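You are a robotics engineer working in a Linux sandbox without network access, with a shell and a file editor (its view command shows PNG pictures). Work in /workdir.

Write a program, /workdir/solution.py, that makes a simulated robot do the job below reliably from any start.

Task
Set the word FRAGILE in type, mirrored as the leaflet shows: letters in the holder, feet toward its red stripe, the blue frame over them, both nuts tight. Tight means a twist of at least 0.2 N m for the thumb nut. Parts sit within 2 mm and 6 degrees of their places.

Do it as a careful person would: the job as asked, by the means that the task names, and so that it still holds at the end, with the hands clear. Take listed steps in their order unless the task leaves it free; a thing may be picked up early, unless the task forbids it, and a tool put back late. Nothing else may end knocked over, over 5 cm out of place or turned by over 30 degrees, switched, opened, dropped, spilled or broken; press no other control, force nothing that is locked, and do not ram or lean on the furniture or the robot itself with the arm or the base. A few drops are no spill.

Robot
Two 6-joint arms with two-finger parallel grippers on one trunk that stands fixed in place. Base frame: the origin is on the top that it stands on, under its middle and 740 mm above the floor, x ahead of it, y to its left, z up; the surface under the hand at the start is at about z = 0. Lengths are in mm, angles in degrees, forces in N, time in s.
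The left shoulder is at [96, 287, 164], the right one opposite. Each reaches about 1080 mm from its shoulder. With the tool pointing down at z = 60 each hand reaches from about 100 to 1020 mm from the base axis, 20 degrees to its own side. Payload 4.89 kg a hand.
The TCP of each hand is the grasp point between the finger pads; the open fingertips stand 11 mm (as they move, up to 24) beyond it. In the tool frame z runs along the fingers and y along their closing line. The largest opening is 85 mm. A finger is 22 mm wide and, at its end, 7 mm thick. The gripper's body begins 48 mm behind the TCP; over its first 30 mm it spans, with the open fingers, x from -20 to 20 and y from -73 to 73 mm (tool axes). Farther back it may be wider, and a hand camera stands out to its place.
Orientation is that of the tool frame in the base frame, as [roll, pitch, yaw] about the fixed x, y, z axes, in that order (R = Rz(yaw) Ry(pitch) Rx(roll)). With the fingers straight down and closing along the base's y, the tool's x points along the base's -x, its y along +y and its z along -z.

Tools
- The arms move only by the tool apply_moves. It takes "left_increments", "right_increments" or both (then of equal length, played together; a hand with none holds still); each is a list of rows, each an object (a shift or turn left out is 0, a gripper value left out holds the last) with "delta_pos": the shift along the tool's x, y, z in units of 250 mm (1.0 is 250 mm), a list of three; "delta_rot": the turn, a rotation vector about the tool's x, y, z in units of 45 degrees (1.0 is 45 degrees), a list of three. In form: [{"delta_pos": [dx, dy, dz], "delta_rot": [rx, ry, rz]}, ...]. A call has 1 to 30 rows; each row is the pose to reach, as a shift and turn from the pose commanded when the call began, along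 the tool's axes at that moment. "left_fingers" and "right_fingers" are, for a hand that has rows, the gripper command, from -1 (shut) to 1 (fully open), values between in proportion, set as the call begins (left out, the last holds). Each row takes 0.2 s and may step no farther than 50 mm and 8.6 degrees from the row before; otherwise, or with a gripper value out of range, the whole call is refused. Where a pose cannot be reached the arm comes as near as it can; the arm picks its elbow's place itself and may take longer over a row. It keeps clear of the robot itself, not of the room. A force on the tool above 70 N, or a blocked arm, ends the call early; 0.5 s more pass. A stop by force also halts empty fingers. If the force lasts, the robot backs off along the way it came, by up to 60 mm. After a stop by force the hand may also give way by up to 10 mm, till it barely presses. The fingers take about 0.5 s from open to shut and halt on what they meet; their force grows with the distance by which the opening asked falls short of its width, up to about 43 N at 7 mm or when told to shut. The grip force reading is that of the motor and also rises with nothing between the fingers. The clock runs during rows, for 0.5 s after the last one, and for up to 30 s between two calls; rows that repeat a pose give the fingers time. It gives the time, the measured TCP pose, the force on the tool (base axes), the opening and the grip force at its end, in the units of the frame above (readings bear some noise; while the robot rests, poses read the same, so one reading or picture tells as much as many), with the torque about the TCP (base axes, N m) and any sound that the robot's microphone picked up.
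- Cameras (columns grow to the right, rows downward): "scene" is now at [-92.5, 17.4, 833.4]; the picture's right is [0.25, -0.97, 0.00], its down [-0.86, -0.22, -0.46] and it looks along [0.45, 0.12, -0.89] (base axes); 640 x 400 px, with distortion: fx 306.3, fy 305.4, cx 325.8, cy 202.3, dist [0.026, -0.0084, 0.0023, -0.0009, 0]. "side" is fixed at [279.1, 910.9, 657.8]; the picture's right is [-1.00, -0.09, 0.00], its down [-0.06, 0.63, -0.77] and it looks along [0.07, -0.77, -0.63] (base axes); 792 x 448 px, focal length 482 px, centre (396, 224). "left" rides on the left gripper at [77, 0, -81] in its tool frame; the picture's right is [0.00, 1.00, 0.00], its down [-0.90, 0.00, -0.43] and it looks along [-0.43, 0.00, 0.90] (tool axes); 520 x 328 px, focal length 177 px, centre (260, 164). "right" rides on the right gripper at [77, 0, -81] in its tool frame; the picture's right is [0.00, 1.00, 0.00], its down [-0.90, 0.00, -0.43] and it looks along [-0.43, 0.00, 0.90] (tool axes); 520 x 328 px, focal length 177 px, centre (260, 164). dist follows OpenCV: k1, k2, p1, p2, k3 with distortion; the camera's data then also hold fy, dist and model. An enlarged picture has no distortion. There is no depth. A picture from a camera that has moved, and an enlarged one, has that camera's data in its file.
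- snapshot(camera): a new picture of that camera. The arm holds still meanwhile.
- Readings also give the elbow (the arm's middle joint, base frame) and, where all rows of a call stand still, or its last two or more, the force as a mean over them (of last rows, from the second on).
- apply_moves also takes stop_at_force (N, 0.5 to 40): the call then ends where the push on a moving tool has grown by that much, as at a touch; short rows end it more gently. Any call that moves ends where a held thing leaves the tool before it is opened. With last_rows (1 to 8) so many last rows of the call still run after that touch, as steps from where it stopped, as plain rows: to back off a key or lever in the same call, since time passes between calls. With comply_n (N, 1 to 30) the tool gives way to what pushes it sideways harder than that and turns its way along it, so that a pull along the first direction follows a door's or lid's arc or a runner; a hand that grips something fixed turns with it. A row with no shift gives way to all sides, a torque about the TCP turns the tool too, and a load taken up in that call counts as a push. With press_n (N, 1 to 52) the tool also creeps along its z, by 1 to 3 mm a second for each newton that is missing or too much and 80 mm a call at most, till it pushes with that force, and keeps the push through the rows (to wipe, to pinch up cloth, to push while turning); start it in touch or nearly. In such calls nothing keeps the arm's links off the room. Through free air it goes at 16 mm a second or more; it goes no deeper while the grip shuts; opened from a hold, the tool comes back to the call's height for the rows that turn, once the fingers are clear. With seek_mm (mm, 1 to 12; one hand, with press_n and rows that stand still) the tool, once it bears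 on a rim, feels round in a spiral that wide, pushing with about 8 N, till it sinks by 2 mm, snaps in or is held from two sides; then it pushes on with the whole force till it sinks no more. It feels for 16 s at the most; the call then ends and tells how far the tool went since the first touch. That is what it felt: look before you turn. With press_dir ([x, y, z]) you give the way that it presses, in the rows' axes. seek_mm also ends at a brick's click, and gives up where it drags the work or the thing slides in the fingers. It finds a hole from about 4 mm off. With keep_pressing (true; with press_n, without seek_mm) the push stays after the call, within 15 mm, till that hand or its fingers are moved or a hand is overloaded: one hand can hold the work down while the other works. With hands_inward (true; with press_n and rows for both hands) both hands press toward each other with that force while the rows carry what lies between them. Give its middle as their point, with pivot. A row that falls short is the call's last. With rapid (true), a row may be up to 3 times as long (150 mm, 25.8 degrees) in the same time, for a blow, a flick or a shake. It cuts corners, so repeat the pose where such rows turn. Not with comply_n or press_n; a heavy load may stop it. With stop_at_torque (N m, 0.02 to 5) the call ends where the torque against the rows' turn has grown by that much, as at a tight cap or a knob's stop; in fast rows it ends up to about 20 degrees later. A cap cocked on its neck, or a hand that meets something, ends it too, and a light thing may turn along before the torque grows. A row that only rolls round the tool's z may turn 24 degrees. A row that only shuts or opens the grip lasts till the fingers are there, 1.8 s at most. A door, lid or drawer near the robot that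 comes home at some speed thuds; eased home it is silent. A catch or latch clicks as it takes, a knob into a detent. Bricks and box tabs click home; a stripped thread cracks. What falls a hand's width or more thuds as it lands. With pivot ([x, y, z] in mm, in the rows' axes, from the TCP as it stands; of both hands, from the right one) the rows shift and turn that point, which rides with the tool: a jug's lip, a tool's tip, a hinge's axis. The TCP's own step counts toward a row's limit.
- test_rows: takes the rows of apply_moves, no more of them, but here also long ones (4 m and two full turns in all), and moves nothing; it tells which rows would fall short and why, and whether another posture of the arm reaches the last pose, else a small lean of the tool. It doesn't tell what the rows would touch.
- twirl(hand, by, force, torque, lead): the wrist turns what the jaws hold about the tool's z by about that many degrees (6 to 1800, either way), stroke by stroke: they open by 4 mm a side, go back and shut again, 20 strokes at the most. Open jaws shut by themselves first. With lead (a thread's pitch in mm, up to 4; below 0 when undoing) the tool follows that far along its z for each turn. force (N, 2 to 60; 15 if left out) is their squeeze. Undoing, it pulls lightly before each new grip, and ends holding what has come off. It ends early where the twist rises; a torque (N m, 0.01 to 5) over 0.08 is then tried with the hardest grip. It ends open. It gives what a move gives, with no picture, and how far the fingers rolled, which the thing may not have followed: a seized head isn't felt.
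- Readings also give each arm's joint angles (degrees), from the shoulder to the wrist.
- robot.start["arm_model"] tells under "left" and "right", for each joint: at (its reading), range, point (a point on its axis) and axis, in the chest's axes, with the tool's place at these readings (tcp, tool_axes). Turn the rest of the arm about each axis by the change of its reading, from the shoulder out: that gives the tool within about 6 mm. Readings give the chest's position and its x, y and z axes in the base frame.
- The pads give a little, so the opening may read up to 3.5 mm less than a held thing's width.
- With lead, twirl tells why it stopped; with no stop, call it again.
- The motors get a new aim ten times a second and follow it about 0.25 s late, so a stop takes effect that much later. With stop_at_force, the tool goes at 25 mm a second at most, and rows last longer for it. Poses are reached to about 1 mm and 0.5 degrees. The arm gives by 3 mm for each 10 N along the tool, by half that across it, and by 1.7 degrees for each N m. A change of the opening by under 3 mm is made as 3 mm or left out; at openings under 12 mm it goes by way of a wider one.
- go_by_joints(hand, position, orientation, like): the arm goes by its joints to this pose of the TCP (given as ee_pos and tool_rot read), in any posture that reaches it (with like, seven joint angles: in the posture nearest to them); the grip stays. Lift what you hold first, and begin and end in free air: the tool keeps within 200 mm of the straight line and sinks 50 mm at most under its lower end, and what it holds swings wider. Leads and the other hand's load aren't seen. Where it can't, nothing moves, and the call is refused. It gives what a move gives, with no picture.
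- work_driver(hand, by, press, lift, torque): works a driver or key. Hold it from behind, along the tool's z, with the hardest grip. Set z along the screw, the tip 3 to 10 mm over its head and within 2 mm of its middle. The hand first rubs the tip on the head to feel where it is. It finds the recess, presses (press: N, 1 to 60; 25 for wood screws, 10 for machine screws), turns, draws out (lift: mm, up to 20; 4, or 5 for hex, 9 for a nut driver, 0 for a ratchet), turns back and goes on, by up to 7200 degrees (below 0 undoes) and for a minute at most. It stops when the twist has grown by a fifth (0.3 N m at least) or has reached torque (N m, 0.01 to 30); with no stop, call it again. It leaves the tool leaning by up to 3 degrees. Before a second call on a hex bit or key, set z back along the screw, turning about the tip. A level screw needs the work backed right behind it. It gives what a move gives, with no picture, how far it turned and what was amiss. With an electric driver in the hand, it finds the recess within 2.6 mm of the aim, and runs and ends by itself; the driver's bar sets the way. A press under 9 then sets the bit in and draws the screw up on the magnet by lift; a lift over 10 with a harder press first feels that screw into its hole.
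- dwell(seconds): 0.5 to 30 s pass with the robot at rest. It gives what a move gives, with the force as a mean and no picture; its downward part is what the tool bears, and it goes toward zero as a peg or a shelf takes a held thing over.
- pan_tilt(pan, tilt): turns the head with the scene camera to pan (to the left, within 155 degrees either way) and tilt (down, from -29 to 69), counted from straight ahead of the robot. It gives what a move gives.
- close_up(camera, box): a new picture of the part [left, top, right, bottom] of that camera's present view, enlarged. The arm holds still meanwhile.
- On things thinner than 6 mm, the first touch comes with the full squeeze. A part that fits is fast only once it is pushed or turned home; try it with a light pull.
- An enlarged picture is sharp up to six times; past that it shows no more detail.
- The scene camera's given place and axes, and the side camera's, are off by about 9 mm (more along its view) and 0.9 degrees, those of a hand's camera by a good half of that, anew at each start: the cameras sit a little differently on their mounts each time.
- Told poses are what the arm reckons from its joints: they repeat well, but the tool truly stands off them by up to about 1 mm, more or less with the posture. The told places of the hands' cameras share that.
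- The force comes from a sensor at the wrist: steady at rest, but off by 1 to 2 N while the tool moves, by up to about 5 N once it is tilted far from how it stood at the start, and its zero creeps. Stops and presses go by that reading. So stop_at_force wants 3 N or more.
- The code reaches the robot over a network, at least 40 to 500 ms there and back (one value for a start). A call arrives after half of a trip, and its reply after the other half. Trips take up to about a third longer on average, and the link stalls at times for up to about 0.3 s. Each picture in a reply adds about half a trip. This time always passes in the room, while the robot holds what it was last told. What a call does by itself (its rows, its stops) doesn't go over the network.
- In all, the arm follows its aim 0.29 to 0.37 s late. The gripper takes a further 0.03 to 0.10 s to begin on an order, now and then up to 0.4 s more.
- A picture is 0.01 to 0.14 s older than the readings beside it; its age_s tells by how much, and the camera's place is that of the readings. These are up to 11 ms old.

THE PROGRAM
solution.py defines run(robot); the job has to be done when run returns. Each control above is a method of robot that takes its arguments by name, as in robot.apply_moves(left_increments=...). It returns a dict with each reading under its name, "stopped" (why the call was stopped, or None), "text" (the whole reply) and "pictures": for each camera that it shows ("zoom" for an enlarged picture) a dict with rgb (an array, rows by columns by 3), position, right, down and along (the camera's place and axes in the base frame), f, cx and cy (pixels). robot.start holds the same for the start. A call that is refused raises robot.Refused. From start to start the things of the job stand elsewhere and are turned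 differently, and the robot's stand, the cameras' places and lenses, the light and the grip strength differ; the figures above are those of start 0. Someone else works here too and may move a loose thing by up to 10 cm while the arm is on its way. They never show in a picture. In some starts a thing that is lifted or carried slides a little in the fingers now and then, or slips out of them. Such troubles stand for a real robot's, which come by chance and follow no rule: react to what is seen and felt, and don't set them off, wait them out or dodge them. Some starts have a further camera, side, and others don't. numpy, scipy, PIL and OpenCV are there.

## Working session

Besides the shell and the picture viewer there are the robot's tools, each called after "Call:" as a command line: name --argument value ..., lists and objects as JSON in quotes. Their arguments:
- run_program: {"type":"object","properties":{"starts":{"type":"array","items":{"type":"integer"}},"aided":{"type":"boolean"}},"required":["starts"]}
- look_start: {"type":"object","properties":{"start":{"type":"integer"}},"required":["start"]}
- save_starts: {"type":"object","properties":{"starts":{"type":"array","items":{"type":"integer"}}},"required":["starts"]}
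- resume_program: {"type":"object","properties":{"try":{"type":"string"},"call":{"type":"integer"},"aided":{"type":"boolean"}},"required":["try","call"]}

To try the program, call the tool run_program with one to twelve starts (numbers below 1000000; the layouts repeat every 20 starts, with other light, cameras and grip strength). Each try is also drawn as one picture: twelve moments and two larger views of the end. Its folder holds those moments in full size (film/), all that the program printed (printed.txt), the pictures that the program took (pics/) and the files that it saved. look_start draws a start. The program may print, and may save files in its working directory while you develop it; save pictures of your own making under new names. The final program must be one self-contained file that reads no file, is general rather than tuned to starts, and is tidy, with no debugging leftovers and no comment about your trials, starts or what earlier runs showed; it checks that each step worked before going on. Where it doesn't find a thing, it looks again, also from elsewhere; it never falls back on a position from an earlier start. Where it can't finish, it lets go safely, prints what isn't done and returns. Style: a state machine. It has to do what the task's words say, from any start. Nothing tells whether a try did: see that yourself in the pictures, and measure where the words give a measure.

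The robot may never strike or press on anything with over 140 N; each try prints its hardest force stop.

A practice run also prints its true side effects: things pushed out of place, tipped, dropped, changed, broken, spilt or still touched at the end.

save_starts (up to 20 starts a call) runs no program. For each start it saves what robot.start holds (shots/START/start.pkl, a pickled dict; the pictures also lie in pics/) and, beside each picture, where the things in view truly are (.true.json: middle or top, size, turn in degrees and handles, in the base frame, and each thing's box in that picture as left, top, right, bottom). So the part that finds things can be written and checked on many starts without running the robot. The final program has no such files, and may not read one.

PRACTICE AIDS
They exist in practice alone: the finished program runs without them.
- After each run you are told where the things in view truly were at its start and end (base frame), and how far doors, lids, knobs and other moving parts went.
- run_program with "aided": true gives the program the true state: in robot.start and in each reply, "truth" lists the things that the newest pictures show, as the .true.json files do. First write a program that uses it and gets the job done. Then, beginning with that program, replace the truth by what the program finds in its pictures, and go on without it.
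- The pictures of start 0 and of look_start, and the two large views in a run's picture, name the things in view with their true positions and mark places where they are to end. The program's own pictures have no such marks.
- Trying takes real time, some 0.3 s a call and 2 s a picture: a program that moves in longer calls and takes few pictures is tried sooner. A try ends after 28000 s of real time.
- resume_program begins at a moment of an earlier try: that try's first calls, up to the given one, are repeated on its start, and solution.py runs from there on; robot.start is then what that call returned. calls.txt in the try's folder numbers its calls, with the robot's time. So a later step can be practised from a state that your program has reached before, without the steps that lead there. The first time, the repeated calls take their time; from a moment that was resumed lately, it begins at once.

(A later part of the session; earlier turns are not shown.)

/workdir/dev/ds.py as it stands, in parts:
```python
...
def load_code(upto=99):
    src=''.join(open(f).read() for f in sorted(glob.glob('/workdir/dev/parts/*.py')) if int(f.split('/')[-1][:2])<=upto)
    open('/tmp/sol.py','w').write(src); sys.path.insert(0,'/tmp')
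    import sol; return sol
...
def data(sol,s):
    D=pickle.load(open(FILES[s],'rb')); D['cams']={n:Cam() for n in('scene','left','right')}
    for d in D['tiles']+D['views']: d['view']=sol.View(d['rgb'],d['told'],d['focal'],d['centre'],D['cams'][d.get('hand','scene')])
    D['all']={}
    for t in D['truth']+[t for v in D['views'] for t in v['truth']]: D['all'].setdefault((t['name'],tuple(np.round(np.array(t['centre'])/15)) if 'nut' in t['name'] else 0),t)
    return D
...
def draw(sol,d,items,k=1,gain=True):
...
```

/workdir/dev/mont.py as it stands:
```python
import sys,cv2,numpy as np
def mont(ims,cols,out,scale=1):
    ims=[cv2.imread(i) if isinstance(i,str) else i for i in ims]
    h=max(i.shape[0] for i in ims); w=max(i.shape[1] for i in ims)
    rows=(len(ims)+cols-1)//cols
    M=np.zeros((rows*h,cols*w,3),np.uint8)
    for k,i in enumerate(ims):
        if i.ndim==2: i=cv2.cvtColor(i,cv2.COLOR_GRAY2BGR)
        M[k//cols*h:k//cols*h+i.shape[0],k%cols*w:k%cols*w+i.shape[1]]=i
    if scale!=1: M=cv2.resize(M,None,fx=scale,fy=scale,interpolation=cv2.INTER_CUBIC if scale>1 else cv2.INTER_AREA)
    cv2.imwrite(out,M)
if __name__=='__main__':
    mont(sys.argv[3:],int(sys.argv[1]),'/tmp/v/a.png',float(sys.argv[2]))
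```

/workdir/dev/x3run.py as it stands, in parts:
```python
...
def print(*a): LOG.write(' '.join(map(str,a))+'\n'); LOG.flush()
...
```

```bash
cd /workdir/dev; cat parts/50_arm.py; cat ds.py; cat x3run.py; cat t3.py
```

```text
# ---------------------------------------------------------------- the arms

UPPER_ARM, FOREARM, WRIST_LINK, WRIST_OFFSET, HAND_LENGTH = 425.0, 392.0, 100.0, 134.0, 242.0
OPEN = 85.0
SAFE_HEIGHT = 360.0
FINGER = ((0, 11, 7), (8, 11, 8), (16, 12, 14), (26, 14, 20), (38, 14, 26), (50, 20, 34), (62, 20, 40))
HAND = [(0, y, -66, 24) for y in (-48, -24, 0, 24, 48)] + [(0, 0, z, 46) for z in (-105, -145, -190)] + [
    (82, 0, -96, 34), (-42, 0, -105, 28)]


def finger_reach(opening):
    """How far the fingertips stand beyond the TCP."""
    return 11.1 + 0.96 * (np.sqrt(57.15 ** 2 - (opening / 2 - 4.9) ** 2) - 43.04)


def hand_balls(opening):
    """The hand as balls (x, y, z, radius) in the tool frame."""
    fingers = [(x * wide, side * (opening / 2 + y * thick), finger_reach(opening) - back, 0)
               for back, wide, thick in FINGER for x in (-1, 0, 1) for y in (0, 0.5, 1) for side in (-1, 1)]
    return np.array(fingers + HAND, float)


class Room:
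    """Obstacles as rounded boxes: (pose, half sizes, radius)."""

    def __init__(self, blocks):
        back = np.array([inv(pose) for pose, _, _ in blocks])
        self.turns, self.shifts = back[:, :3, :3], back[:, :3, 3:]
        self.halves = np.array([half for _, half, _ in blocks], float)[..., None]
        self.radii = np.array([radius for _, _, radius in blocks], float)[:, None]

    def clearance(self, balls):
        out = np.abs(self.turns @ balls[:, :3].T + self.shifts) - self.halves
        distance = np.sqrt((np.maximum(out, 0) ** 2).sum(1)) + np.minimum(out.max(1), 0)
        return (distance - self.radii - balls[:, 3]).min()


class Link:
    """The robot and its latest readings."""

    def __init__(self, robot):
        self.robot, self.reading = robot, robot.start

    def call(self, control, **arguments):
        self.reading = getattr(self.robot, control)(**arguments)
        return self.reading['stopped']


class Arm:
    def __init__(self, link, name):
        self.link, self.name = link, name
        self.side = 1 if name == 'right' else -1
        start = link.robot.start
        self.shoulder = np.add(start['arm_model'][name]['point'][0], start['chest position'])
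        self.aim = self.pose
        self.camera = Camera(link.robot, name, lambda: self.pose)
        self.calibrated = False

    @property
    def pose(self):
        pose = shift(*self.link.reading[self.name + '_ee_pos'])
        pose[:3, :3] = Rotation.from_euler('xyz', self.link.reading[self.name + '_tool_rot'], degrees=True).as_matrix()
        return pose

    @property
    def opening(self):
        return self.link.reading[self.name + '_width']

    @property
    def parking(self):
        ahead = level(-150 * self.side)
        place = self.shoulder + 380 * ahead + self.side * WRIST_OFFSET * cross(Z, ahead)
        return self.rolled(np.r_[place[:2], SAFE_HEIGHT], -Z, 0)

    def plane(self, place, along):
        """The wrist's centre, the heading of the arm's plane and the direction of the wrist link in it."""
        wrist = place - HAND_LENGTH * along
        x, y, _ = wrist - self.shoulder
        heading = np.degrees(np.arctan2(y, x) - self.side * np.arcsin(min(WRIST_OFFSET / np.hypot(x, y), 1)))
        return wrist, heading, unit(cross(along, level(heading + 90)))

    def roll(self, pose):
        """The angle of the last joint."""
        link = self.plane(pose[:3, 3], pose[:3, 2])[2]
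        return np.degrees(np.arctan2(link @ pose[:3, 1], -link @ pose[:3, 0]))

    def rolled(self, place, along, roll):
        return axes(-self.plane(place, along)[2], along, place) @ turn(Z, roll)

    def posture(self, pose):
        """The wrist's centre, heading, the forearm's end in the arm's plane and its distance from the shoulder."""
        wrist, heading, link = self.plane(pose[:3, 3], pose[:3, 2])
        end = wrist - WRIST_LINK * link - self.side * WRIST_OFFSET * level(heading + 90)
        return wrist, heading, end, length(end - self.shoulder)

    def strain(self, pose):
        """How awkward a pose is for this arm; infinite where it is out of reach."""
        _, heading, end, stretch = self.posture(pose)
        lean, roll = angle(pose[:3, 2], -Z), abs(self.roll(pose))
        behind = (end - self.shoulder) @ level(heading) < 20
        if behind or not 162 < stretch < 800 or lean > 66 or roll > 169 or abs(heading) > 165:
            return np.inf
        return (lean / 30) ** 2 + max(0, 215 - stretch) / 25 + max(0, stretch - 740) / 30 + max(0, roll - 150) / 20

    def link_balls(self, pose):
        """Wrist and forearm, and the upper arm, as balls in the base frame."""
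        wrist, heading, end, stretch = self.posture(pose)
        along, aside = (end - self.shoulder) / stretch, level(heading + 90)
        run = np.clip((stretch ** 2 + UPPER_ARM ** 2 - FOREARM ** 2) / (2 * stretch), 0, UPPER_ARM)
        elbow = self.shoulder + run * along + np.sqrt(UPPER_ARM ** 2 - run ** 2) * cross(along, aside)
        offset = self.side * WRIST_OFFSET * aside
        lower = np.vstack([wrist, end + offset, np.linspace(end, elbow, 7)])
        upper = np.linspace(self.shoulder, elbow, 7) + offset
        return np.c_[lower, np.full(9, 55)], np.c_[upper, np.full(7, 66)]

    def balls(self, pose, hand):
        return np.vstack([np.c_[moved(pose, hand[:, :3]), hand[:, 3]], self.link_balls(pose)[0]])

    def path(self, start, end, arc=False, step=45.0):
        """Poses for rows from one pose to another, straight or round the arm's base, within the wrist's range."""
        rolls = self.roll(start), self.roll(end)
        polar = [np.log(complex(*(pose[:3, 3] - self.shoulder)[:2])) for pose in (start, end)]
        steady = gap(start, end)[1] < 20 and abs(rolls[1] - rolls[0]) < 90 and not arc
        rotation = untwist(inv(start) @ end) * [0, 0, 0, 1, 1, 1]

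        def at(share):
            between = start + share * (end - start)
            place = between[:3, 3]
            if steady:
                return shift(*(place - start[:3, 3])) @ start @ twist(share * rotation)
            if arc:
                spot = np.exp(polar[0] + share * (polar[1] - polar[0]))
                place[:2] = self.shoulder[:2] + [spot.real, spot.imag]
            return self.rolled(place, unit(between[:3, 2]), rolls[0] + share * (rolls[1] - rolls[0]))

        shares = np.linspace(0, 1, 2 if steady else 17)
        samples = [at(share) for share in shares]
        rows = np.cumsum([0] + [max(*np.divide(gap(a, b), (step, 7.6)), 1e-6) for a, b in zip(samples, samples[1:])])
        count = int(np.ceil(rows[-1]))
        return [at(share) for share in np.interp(np.arange(1, count + 1) / count * rows[-1], rows, shares)]

    def rows(self, poses):
        rows, rotation = [], np.zeros(3)
        for pose in poses:
            step = untwist(inv(self.aim) @ pose)
            rotation = min((step[3:], step[3:] - 360 * unit(step[3:])), key=lambda way: length(way - rotation))
            rows.append({'delta_pos': (step[:3] / 250).tolist(), 'delta_rot': (rotation / 45).tolist()})
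        return {self.name + '_increments': rows}

    def can_follow(self, poses):
        """Asks the robot whether it gets through these poses without meeting itself."""
        chosen = poses[::-1][::len(poses) // 24 + 1][::-1]
        try:
            return 'every row is in reach' in self.link.robot.test_rows(**self.rows(chosen))
        except self.link.robot.Refused:
            return False

    def settle(self, aim):
        """Keeps track of the commanded pose, from which the rows count and which the readings only round."""
        pose = self.pose
        step = untwist(inv(aim) @ pose)
        step[:3] *= 1 if length(step[:3]) > 1.3 else 0.3
        step[3:] *= 1 if length(step[3:]) > 0.8 else 0.3
        self.aim = aim @ twist(step)

    def follow(self, poses, opening=None, **options):
        """Plays the poses as rows; gives the reason if the robot stopped early."""
        if opening is not None:
            options[self.name + '_fingers'] = opening / 42.5 - 1
        for first in range(0, len(poses), 20):
            part = poses[first:first + 20]
            stopped = self.link.call('apply_moves', **self.rows(part), **options)
            self.settle(part[-1])
            if stopped or gap(self.pose, part[-1])[0] > 15:
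                return stopped or 'the arm fell short'
        return None

    def go(self, pose, step=45.0, **options):
        return self.follow(self.path(self.aim, pose, step=step), **options)

    def set_fingers(self, opening):
        return self.follow([self.aim] * 3, opening)

    def route(self, start, end, room, hand):
        """The lowest clear way between two poses as a list of legs, or None."""
        margin = min(16, room.clearance(self.balls(start, hand)) - 2, room.clearance(self.balls(end, hand)) - 2)
        for height, arc in itertools.product((0, 110, 150, 210, 290, SAFE_HEIGHT), (False, True)):
            corners = [start, raised(start, height), raised(end, height), end]
            legs = [self.path(a, b, arc and k == 1) for k, (a, b) in enumerate(zip(corners, corners[1:]))
                    if max(gap(a, b)) > 0.01]
            poses = [start] + sum(legs, [])
            halves = [shift(*(b - a)[:3, 3] / 2) @ a for a, b in zip(poses, poses[1:])]
            if all(np.isfinite(self.strain(pose)) for pose in poses[2:]) and all(
                    room.clearance(self.balls(pose, hand)) >= margin for pose in poses[1:] + halves[1:-1]):
                return legs
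        return None


import glob,pickle,sys,numpy as np,cv2,time
from mont import mont
def load_code(upto=99):
    src=''.join(open(f).read() for f in sorted(glob.glob('/workdir/dev/parts/*.py')) if int(f.split('/')[-1][:2])<=upto)
    open('/tmp/sol.py','w').write(src); sys.path.insert(0,'/tmp')
    import sol; return sol
FILES={int(f.split('start')[1].split('/')[0]):f for f in sorted(glob.glob('/workdir/runs/*/data.pkl'))}
class Cam:
    def __init__(s): s.error=np.eye(4)
def data(sol,s):
    D=pickle.load(open(FILES[s],'rb')); D['cams']={n:Cam() for n in('scene','left','right')}
    for d in D['tiles']+D['views']: d['view']=sol.View(d['rgb'],d['told'],d['focal'],d['centre'],D['cams'][d.get('hand','scene')])
    D['all']={}
    for t in D['truth']+[t for v in D['views'] for t in v['truth']]: D['all'].setdefault((t['name'],tuple(np.round(np.array(t['centre'])/15)) if 'nut' in t['name'] else 0),t)
    return D
def proj(d,P):
    q=(np.atleast_2d(P)-d['told'][:3,3])@d['told'][:3,:3]
    return q[:,:2]/q[:,2:]*d['focal']+d['centre']
def crop(rgb,uv,r):
    return cv2.getRectSubPix(np.ascontiguousarray(rgb[...,::-1]),(2*r,2*r),(float(uv[0]),float(uv[1])))
def draw(sol,d,items,k=1,gain=True):
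    im=d['rgb'][...,::-1].astype(np.float32)
    if gain: im=255*np.clip(im/np.percentile(im,99),0,1)**0.75
    im=cv2.resize(np.ascontiguousarray(im.astype(np.uint8)),None,fx=k,fy=k,interpolation=cv2.INTER_CUBIC)
    for (shape,pose,*sc),col in zip(items,[(0,0,255),(0,255,255),(255,0,255)]*9):
        P,_,w=shape.outline(pose,d['view'],*sc)
        for u in d['view'].pixels(sol.moved(pose,P))*k-0.5: cv2.circle(im,(int(u[0]*16),int(u[1]*16)),10,col,-1,cv2.LINE_AA,4)
    return im
import pickle
LOG=open('log.txt','w')
def print(*a): LOG.write(' '.join(map(str,a))+'\n'); LOG.flush()
def block(t):
    return shift(*t['centre'])@turn(Z,t['yaw']), np.array(t['size'])/2, 0
def run(robot):
    link=Link(robot); arms={n:Arm(link,n) for n in ('left','right')}
    world={}
    def note(tr):
        for t in tr:
            k=t['name']
            if k=='thumb nut':
                o=[q for q in world if q.startswith(k) and length(np.subtract(world[q]['centre'],t['centre']))<15]
                k=o[0] if o else k+str(len(world))
            world[k]=t
    note(robot.start['truth'])
    legs={n:a.path(a.aim,raised(a.aim,SAFE_HEIGHT))+a.path(raised(a.aim,SAFE_HEIGHT),a.parking,True) for n,a in arms.items()}
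    N=max(map(len,legs.values())); legs={n:p+[p[-1]]*(N-len(p)) for n,p in legs.items()}
    for i in range(0,N,20):
        print(link.call('apply_moves',**arms['left'].rows(legs['left'][i:i+20]),**arms['right'].rows(legs['right'][i:i+20])))
        for n,a in arms.items(): a.settle(legs[n][i:i+20][-1])
    robot.pan_tilt(pan=0,tilt=62)
    head=Camera(robot,'scene',lambda:np.eye(4))
    r=robot.snapshot(camera='scene'); note(r['truth'])
    D=dict(start=robot.start['truth'],wide=r['pictures']['scene'],truth=list(world.values()),tiles=[],views=[])
    def keep(v,**kw): return dict(rgb=v.rgb,told=v.told,focal=v.focal,centre=v.centre,**kw)
    spots=np.array([[x,y,0] for x in range(0,661,30) for y in range(-510,631,30)]); uv=head.pixels(spots)
    lo,hi=np.maximum(uv.min(0),0),np.minimum(uv.max(0),head.size)
    zoom=min(6,1600/head.focal); size=head.size/zoom; lap=70*head.focal/950
    n=np.ceil((hi-lo-lap)/(size-lap)).astype(int)
    for v in np.linspace(lo[1]+size[1]/2,hi[1]-size[1]/2,n[1]):
        for u in np.linspace(lo[0]+size[0]/2,hi[0]-size[0]/2,n[0]):
            if (np.abs(uv-[u,v])<(size-lap)/2).all(1).any(): D['tiles'].append(keep(head.enlarge(np.array([u,v]),zoom)))
    print(n,len(D['tiles']))
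    def room(arm):
        B=[(shift(z=-500),(3000,3000,500),0),(shift(-40,0,300),(20,0,500),50)]
        for k,t in world.items():
            if k=='type leaflet':
                B.append((shift(*t['centre'])@turn(Z,t['yaw']+90)@shift(-96,0,-133)@turn(Y,-57)@shift(160,0,-100),(160,210,100),0))
            elif 'board' not in k and 'leaflet' not in k: B.append(block(t))
        for a in arms.values():
            B.append((shift(*a.shoulder)@shift(z=-80),(0,0,80),80))
            if a is not arm: B+=[(shift(*b[:3]),(0,0,0),b[3]) for b in np.vstack(a.link_balls(a.aim))]
        return Room(B)
    hand=hand_balls(OPEN)
    def travel(arm,T):
        legs=arm.route(arm.aim,T,room(arm),hand)
        if legs is None: print('no route'); return False
        if not legs: return True
        if not arm.can_follow(sum(legs,[])): ps=sum(legs,[]); print('refused',arm.name,np.round(T[:3,3]),round(arm.posture(T)[3]),round(angle(T[:3,2],-Z)),robot.test_rows(**arm.rows(ps[::-1][::len(ps)//24+1][::-1]))['text']); return False
        for leg in legs:
            s=arm.follow(leg)
            if s: print('STOP',s)
        print('   dev',np.round(gap(T,arm.pose),2),np.round(gap(T,arm.aim),2))
        return True
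    def options(arm,target,dist,pref):
        out=[]; eye=arm.camera.mount[:3,3]
        for yaw,lean,beta in itertools.product(range(0,360,15),(0,-20,20),(15,30,45)):
            T=axes(level(yaw),-Z,(0,0,0))@turn(Y,lean); ray=T[:3,:3]@[-np.sin(np.radians(beta)),0,np.cos(np.radians(beta))]
            T[:3,3]=target-dist*ray-T[:3,:3]@eye
            c=arm.strain(T)+pref(T,ray,beta)+abs(arm.roll(T)-arm.roll(arm.aim))/400
            if np.isfinite(c): out.append((c,T))
        return sorted(out,key=lambda o:o[0])
    def look(arm,target,dist,pref,zoom,tag):
        R=room(arm); tries=0
        for c,T in options(arm,target,dist,pref):
            if R.clearance(arm.balls(T,hand))<15: continue
            tries+=1
            if travel(arm,T):
                cam=arm.camera; size=cam.size/zoom; corner=np.clip(cam.pixels(target)-size/2,0,cam.size-size-.01)
                r=robot.close_up(camera=arm.name,box=np.r_[corner,corner+size].tolist()); p=r['pictures']['zoom']; note(r['truth'])
                D['views'].append(dict(rgb=p['rgb'],told=camera_pose(p),focal=p['f'],centre=(p['cx'],p['cy']),tag=tag,hand=arm.name,tool=arm.pose,truth=r['truth'],target=target))
                print(tag,arm.name,round(c,2),round(link.reading['time_s']))
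                return True
            if tries>4: break
        print('NO LOOK',tag); return False
    h=world['type holder']; H=shift(*h['centre'][:2])@turn(Z,h['yaw'])
    parts=[k for k in world if k.startswith(('letter','thumb','clamp frame'))]
    def best(k):
        t=np.array(world[k]['centre'])
        return min(arms,key=lambda n:(options(arms[n],t,175,lambda T,r,b:b/30)+[(99,0)])[0][0]+length(t-arms[n].shoulder)/1000)
    who={k:best(k) for k in parts}
    for n,arm in arms.items():
        ways=sorted(range(4),key=lambda k:-arm.roll(axes(level(h['yaw']+90*k),-Z,h['centre'])))
        for k in ways:
            d=level(h['yaw']+90*k); x=(-85,-85,85,85)[k] if k%2 else (85 if k==0 else -85)
            look(arm,moved(H,[x,0,20]),190,lambda T,r,b:angle(T[:3,0],d)/10+abs(b-30)/10,1.6,'holder')
        for k in sorted([k for k in parts if who[k]==n],key=lambda k:world[k]['centre'][1]):
            t=np.array(world[k]['centre'])
            if 'frame' in k: look(arm,t,240,lambda T,r,b:b/30+abs(T[0,0])*3,1.3,k); continue
            look(arm,t,175,lambda T,r,b:b/30,2.4,k)
            if world[k]['tilt']>30:
                for s in (0,180):
                    d=level(world[k]['yaw']+s+90*(0 if world[k]['tilt']>60 else 1)+30)
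                    look(arm,np.array(world[k]['centre']),200,lambda T,r,b:-6*(r@d),2.6,k)
        travel(arm,arm.parking)
    pickle.dump(D,open('data.pkl','wb'))
from ds import *
sol=load_code(); from sol import *
CAL={}
for s in FILES:
    D=data(sol,s); O=Overview([d['view'] for d in D['tiles']])
    tr={k[0]:t for k,t in D['all'].items()}; t=tr['type holder']
    sl,L=O.leaflet(); hid=O.covered(moved(L,[(x,y,z) for x,z in((0,0),(173,266)) for y in(-210,210)]),6)
    sh,H=O.bar(O.pale&~hid,140,30,14)
    def err(T): return np.round(np.r_[T[:2,3]-t['centre'][:2],(np.degrees(np.arctan2(T[1,0],T[0,0]))-t['yaw']+45)%90-45],1)
    for n in ('left','right'):
        V=[d['view'] for d in D['views'] if d['tag']=='holder' and d['hand']==n]; t0=time.time()
        f=calibrate(D['cams'][n],SHAPES['holder'],H,V)
        red=[stripe_redness(f.pose@turn(Z,k),V) for k in (0,180)]
        print(s,n[0],len(V),round(time.time()-t0,1),round(f.share,2),err(f.pose),untwist(D['cams'][n].error).round(1),[r and round(float(r),1) for r in red])
    P=f.pose@turn(Z,0 if red[0]>red[1] else 180)
    CAL[s]=dict(left=D['cams']['left'].error,right=D['cams']['right'].error,H=P,Hhead=H)
pickle.dump(CAL,open('data/cal.pkl','wb'))
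```

View /workdir/start0/pics/000_scene.png

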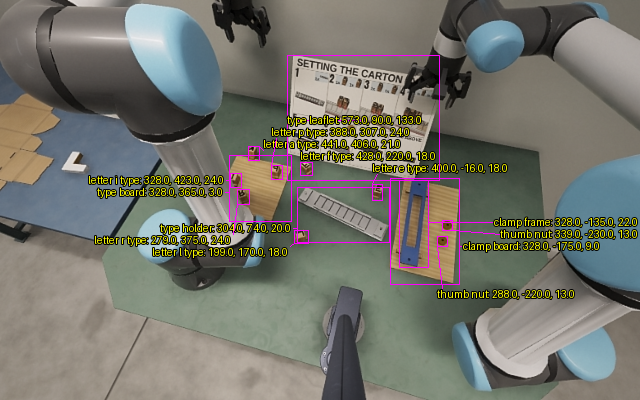

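```bash
cd /workdir/dev; cat mont.py truth.py t4.py; cat t2.py; python3 -c "
from ds import *
sol=load_code()
D=data(sol,100)
for t in D['truth']: print(t)
print([(d['tag'],d['hand'],d['rgb'].shape,round(d['focal'])) for d in D['views']])
print([(d['rgb'].shape,round(d['focal'])) for d in D['tiles']][:2])
"
```

```text
import sys,cv2,numpy as np
def mont(ims,cols,out,scale=1):
    ims=[cv2.imread(i) if isinstance(i,str) else i for i in ims]
    h=max(i.shape[0] for i in ims); w=max(i.shape[1] for i in ims)
    rows=(len(ims)+cols-1)//cols
    M=np.zeros((rows*h,cols*w,3),np.uint8)
    for k,i in enumerate(ims):
        if i.ndim==2: i=cv2.cvtColor(i,cv2.COLOR_GRAY2BGR)
        M[k//cols*h:k//cols*h+i.shape[0],k%cols*w:k%cols*w+i.shape[1]]=i
    if scale!=1: M=cv2.resize(M,None,fx=scale,fy=scale,interpolation=cv2.INTER_CUBIC if scale>1 else cv2.INTER_AREA)
    cv2.imwrite(out,M)
if __name__=='__main__':
    mont(sys.argv[3:],int(sys.argv[1]),'/tmp/v/a.png',float(sys.argv[2]))
import json,glob
def truth(start):
    th={}
    for f in glob.glob(f'/workdir/shots/{start%20}/pics/*.true.json'):
        for t in json.load(open(f))['things']: th[(t['name'],tuple(t['centre']))]=t
    return list(th.values())
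from ds import *
sol=load_code(); from sol import *
CAL=pickle.load(open('data/cal.pkl','rb')); ims=[]
for s,n in ((100,'left'),(104,'right'),(111,'right'),(116,'left')):
    D=data(sol,s)
    for d in [d for d in D['views'] if d['tag']=='holder' and d['hand']==n][:3]:
        f=locate(SHAPES['holder'],CAL[s]['Hhead'],d['view'],40,np.arange(-4.5,5,1.5),spread=(8,8,8,2,2,3))
        print(s,round(f.share,2),untwist(inv(CAL[s]['Hhead'])@f.pose).round(1))
        ims.append(draw(sol,d,[(SHAPES['holder'],f.pose)]))
mont(ims,3,'/tmp/v/a.png')
from ds import *
sol=load_code(); from sol import *
for s in FILES:
    D=data(sol,s); O=Overview([d['view'] for d in D['tiles']])
    tr={k[0]:t for k,t in D['all'].items()}
    sl,L=O.leaflet(); hid=O.covered(moved(L,[(x,y,z) for x,z in((0,0),(173,266)) for y in(-210,210)]),6)
    sf,F=O.bar(O.blue&~hid,136,24,22); sh,H=O.bar(O.pale&~hid,140,30,14)
    off=np.r_[H[:2,3]-tr['type holder']['centre'][:2],0]
    def col(P):
        c=np.array([O.view_of(p).sample(p[None,None])[0,0] for p in P.reshape(-1,3)]); return np.c_[c[:,0]-c[:,1],c[:,1]-c[:,2]]
    T=np.median(col(O.POINTS[O.table][::500]),0)
    f=lambda c:'%5.2f %5.2f..%5.2f %5.2f'%(*np.percentile(c-T,10,0),*np.percentile(c-T,90,0))
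    b=tr['type board']['centre']
    print(s,np.round(T,2),'board',f(col(grid(range(-20,80,8),range(-80,0,8))+b+off)),'| holder',f(col(moved(H,grid(range(-130,130,9),range(-16,17,8),16)))),'| frame',f(col(moved(F,grid([-110,-100,-90,90,100,110],range(-16,17,8),26)))))
{'name': 'type holder', 'centre': [304.0, 74.0, 20.0], 'size': [280.0, 56.0, 40.0], 'yaw': 76.0, 'tilt': 0, 'foot_top_z': [0.0, 40.0]}
{'name': 'letter g type', 'centre': [347.0, 538.0, 18.0], 'size': [21.0, 36.0, 36.0], 'yaw': -1.0, 'tilt': 0, 'foot_top_z': [0.0, 36.0]}
{'name': 'letter e type', 'centre': [400.0, -16.0, 18.0], 'size': [21.0, 36.0, 36.0], 'yaw': 86.0, 'tilt': 0, 'foot_top_z': [0.0, 36.0]}
{'name': 'letter i type', 'centre': [328.0, 423.0, 24.0], 'size': [21.0, 36.0, 36.0], 'yaw': -85.0, 'tilt': 0, 'foot_top_z': [6.0, 42.0]}
{'name': 'letter r type', 'centre': [279.0, 375.0, 24.0], 'size': [21.0, 36.0, 36.0], 'yaw': 126.0, 'tilt': 0, 'foot_top_z': [6.0, 42.0]}
{'name': 'letter f type', 'centre': [428.0, 220.0, 18.0], 'size': [21.0, 36.0, 36.0], 'yaw': 146.0, 'tilt': 0, 'foot_top_z': [0.0, 36.0]}
{'name': 'letter l type', 'centre': [199.0, 170.0, 18.0], 'size': [21.0, 36.0, 36.0], 'yaw': 34.0, 'tilt': 0, 'foot_top_z': [0.0, 36.0]}
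{'name': 'letter a type', 'centre': [441.0, 406.0, 21.0], 'size': [21.0, 36.0, 36.0], 'yaw': -91.0, 'tilt': 13, 'foot_top_z': [0.0, 43.0]}
{'name': 'clamp frame', 'centre': [328.0, -135.0, 22.0], 'size': [272.0, 48.0, 8.0], 'yaw': 0.0, 'tilt': 0, 'foot_top_z': [18.0, 26.0]}
{'name': 'thumb nut', 'centre': [288.0, -220.0, 13.0], 'size': [26.0, 26.0, 13.0], 'yaw': 90.0, 'tilt': 0, 'foot_top_z': [6.0, 19.0]}
{'name': 'thumb nut', 'centre': [339.0, -230.0, 13.0], 'size': [26.0, 26.0, 13.0], 'yaw': 9.0, 'tilt': 0, 'foot_top_z': [6.0, 19.0]}
{'name': 'letter p type', 'centre': [388.0, 307.0, 24.0], 'size': [21.0, 36.0, 36.0], 'yaw': -88.0, 'tilt': 0, 'foot_top_z': [6.0, 42.0]}
{'name': 'type board', 'centre': [328.0, 365.0, 3.0], 'size': [190.0, 200.0, 6.0], 'yaw': -90.0, 'tilt': 0, 'foot_top_z': [0.0, 6.0]}
{'name': 'type leaflet', 'centre': [573.0, 90.0, 133.0], 'size': [420.0, 193.0, 265.0], 'yaw': -90.0, 'tilt': 0, 'foot_top_z': [0.0, 266.0]}
{'name': 'letter t type', 'centre': [268.0, 423.0, 24.0], 'size': [21.0, 36.0, 36.0], 'yaw': -93.0, 'tilt': 0, 'foot_top_z': [6.0, 42.0]}
{'name': 'clamp board', 'centre': [328.0, -175.0, 9.0], 'size': [170.0, 300.0, 18.0], 'yaw': -90.0, 'tilt': 0, 'foot_top_z': [0.0, 18.0]}
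[('holder', 'left', (328, 520, 3), 283), ('holder', 'left', (328, 520, 3), 283), ('holder', 'left', (328, 520, 3), 283), ('holder', 'left', (328, 520, 3), 283), ('letter l type', 'left', (328, 520, 3), 424), ('letter f type', 'left', (328, 520, 3), 424), ('letter p type', 'left', (328, 520, 3), 424), ('letter r type', 'left', (328, 520, 3), 425), ('letter a type', 'left', (328, 520, 3), 424), ('letter i type', 'left', (328, 520, 3), 424), ('letter t type', 'left', (328, 520, 3), 424), ('letter g type', 'left', (328, 520, 3), 424), ('holder', 'right', (328, 520, 3), 283), ('holder', 'right', (328, 520, 3), 283), ('holder', 'right', (328, 520, 3), 283), ('holder', 'right', (328, 520, 3), 283), ('thumb nut10', 'right', (328, 520, 3), 424), ('thumb nut9', 'right', (328, 520, 3), 424), ('clamp frame', 'right', (328, 520, 3), 230), ('letter e type', 'right', (328, 520, 3), 424)]
[((397, 640, 3), 1590), ((397, 640, 3), 1585)]
```

```bash
cd /workdir/dev; mkdir -p /tmp/v; rm -f /tmp/v/a.png; cat > t5.py <<'E'
from ds import *
sol=load_code(); from sol import *
ims=[]
for s,n in ((100,'left'),(104,'right'),(111,'right')):
    D=data(sol,s)
    for d in [d for d in D['views'] if d['tag']=='holder' and d['hand']==n][:4]:
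        ims.append(draw(sol,d,[]))
mont(ims,3,'/tmp/v/a.png')
E
python3 t5.py
```

```text
(no output)
```

View /tmp/v/a.png

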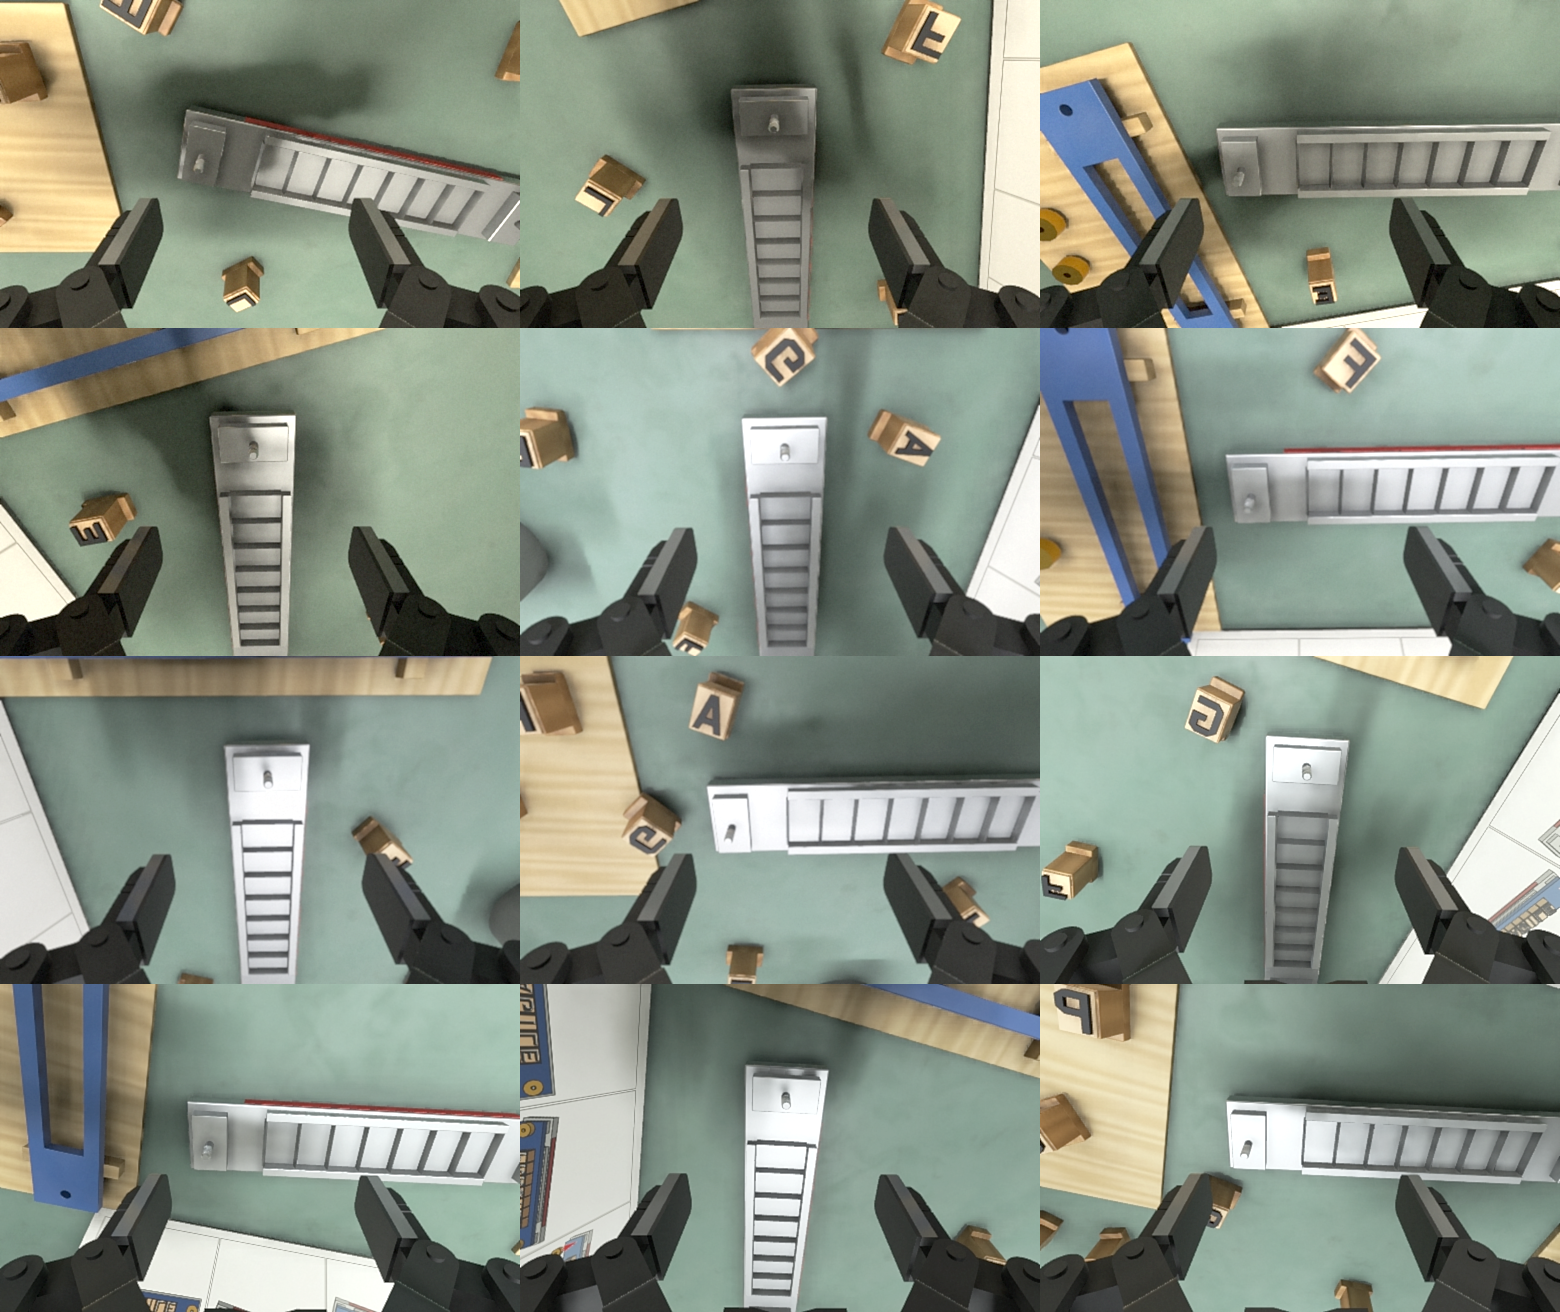

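```bash
cd /workdir/dev; rm -f /tmp/v/a.png; cat > t5.py <<'E'
from ds import *
sol=load_code(); from sol import *
ims=[]
for s,n in ((100,'left'),(104,'right'),(111,'right'),(102,'left')):
    D=data(sol,s)
    d=[d for d in D['views'] if d['tag']=='holder' and d['hand']==n][1]
    im=d['rgb'][170:,:,::-1].astype(np.float32)/255
    ims.append(cv2.resize((255*im**0.5).astype(np.uint8),None,fx=3,fy=3,interpolation=cv2.INTER_CUBIC))
mont(ims[:3],1,'/tmp/v/a.png')
E
python3 t5.py
```

```text
(no output)
```

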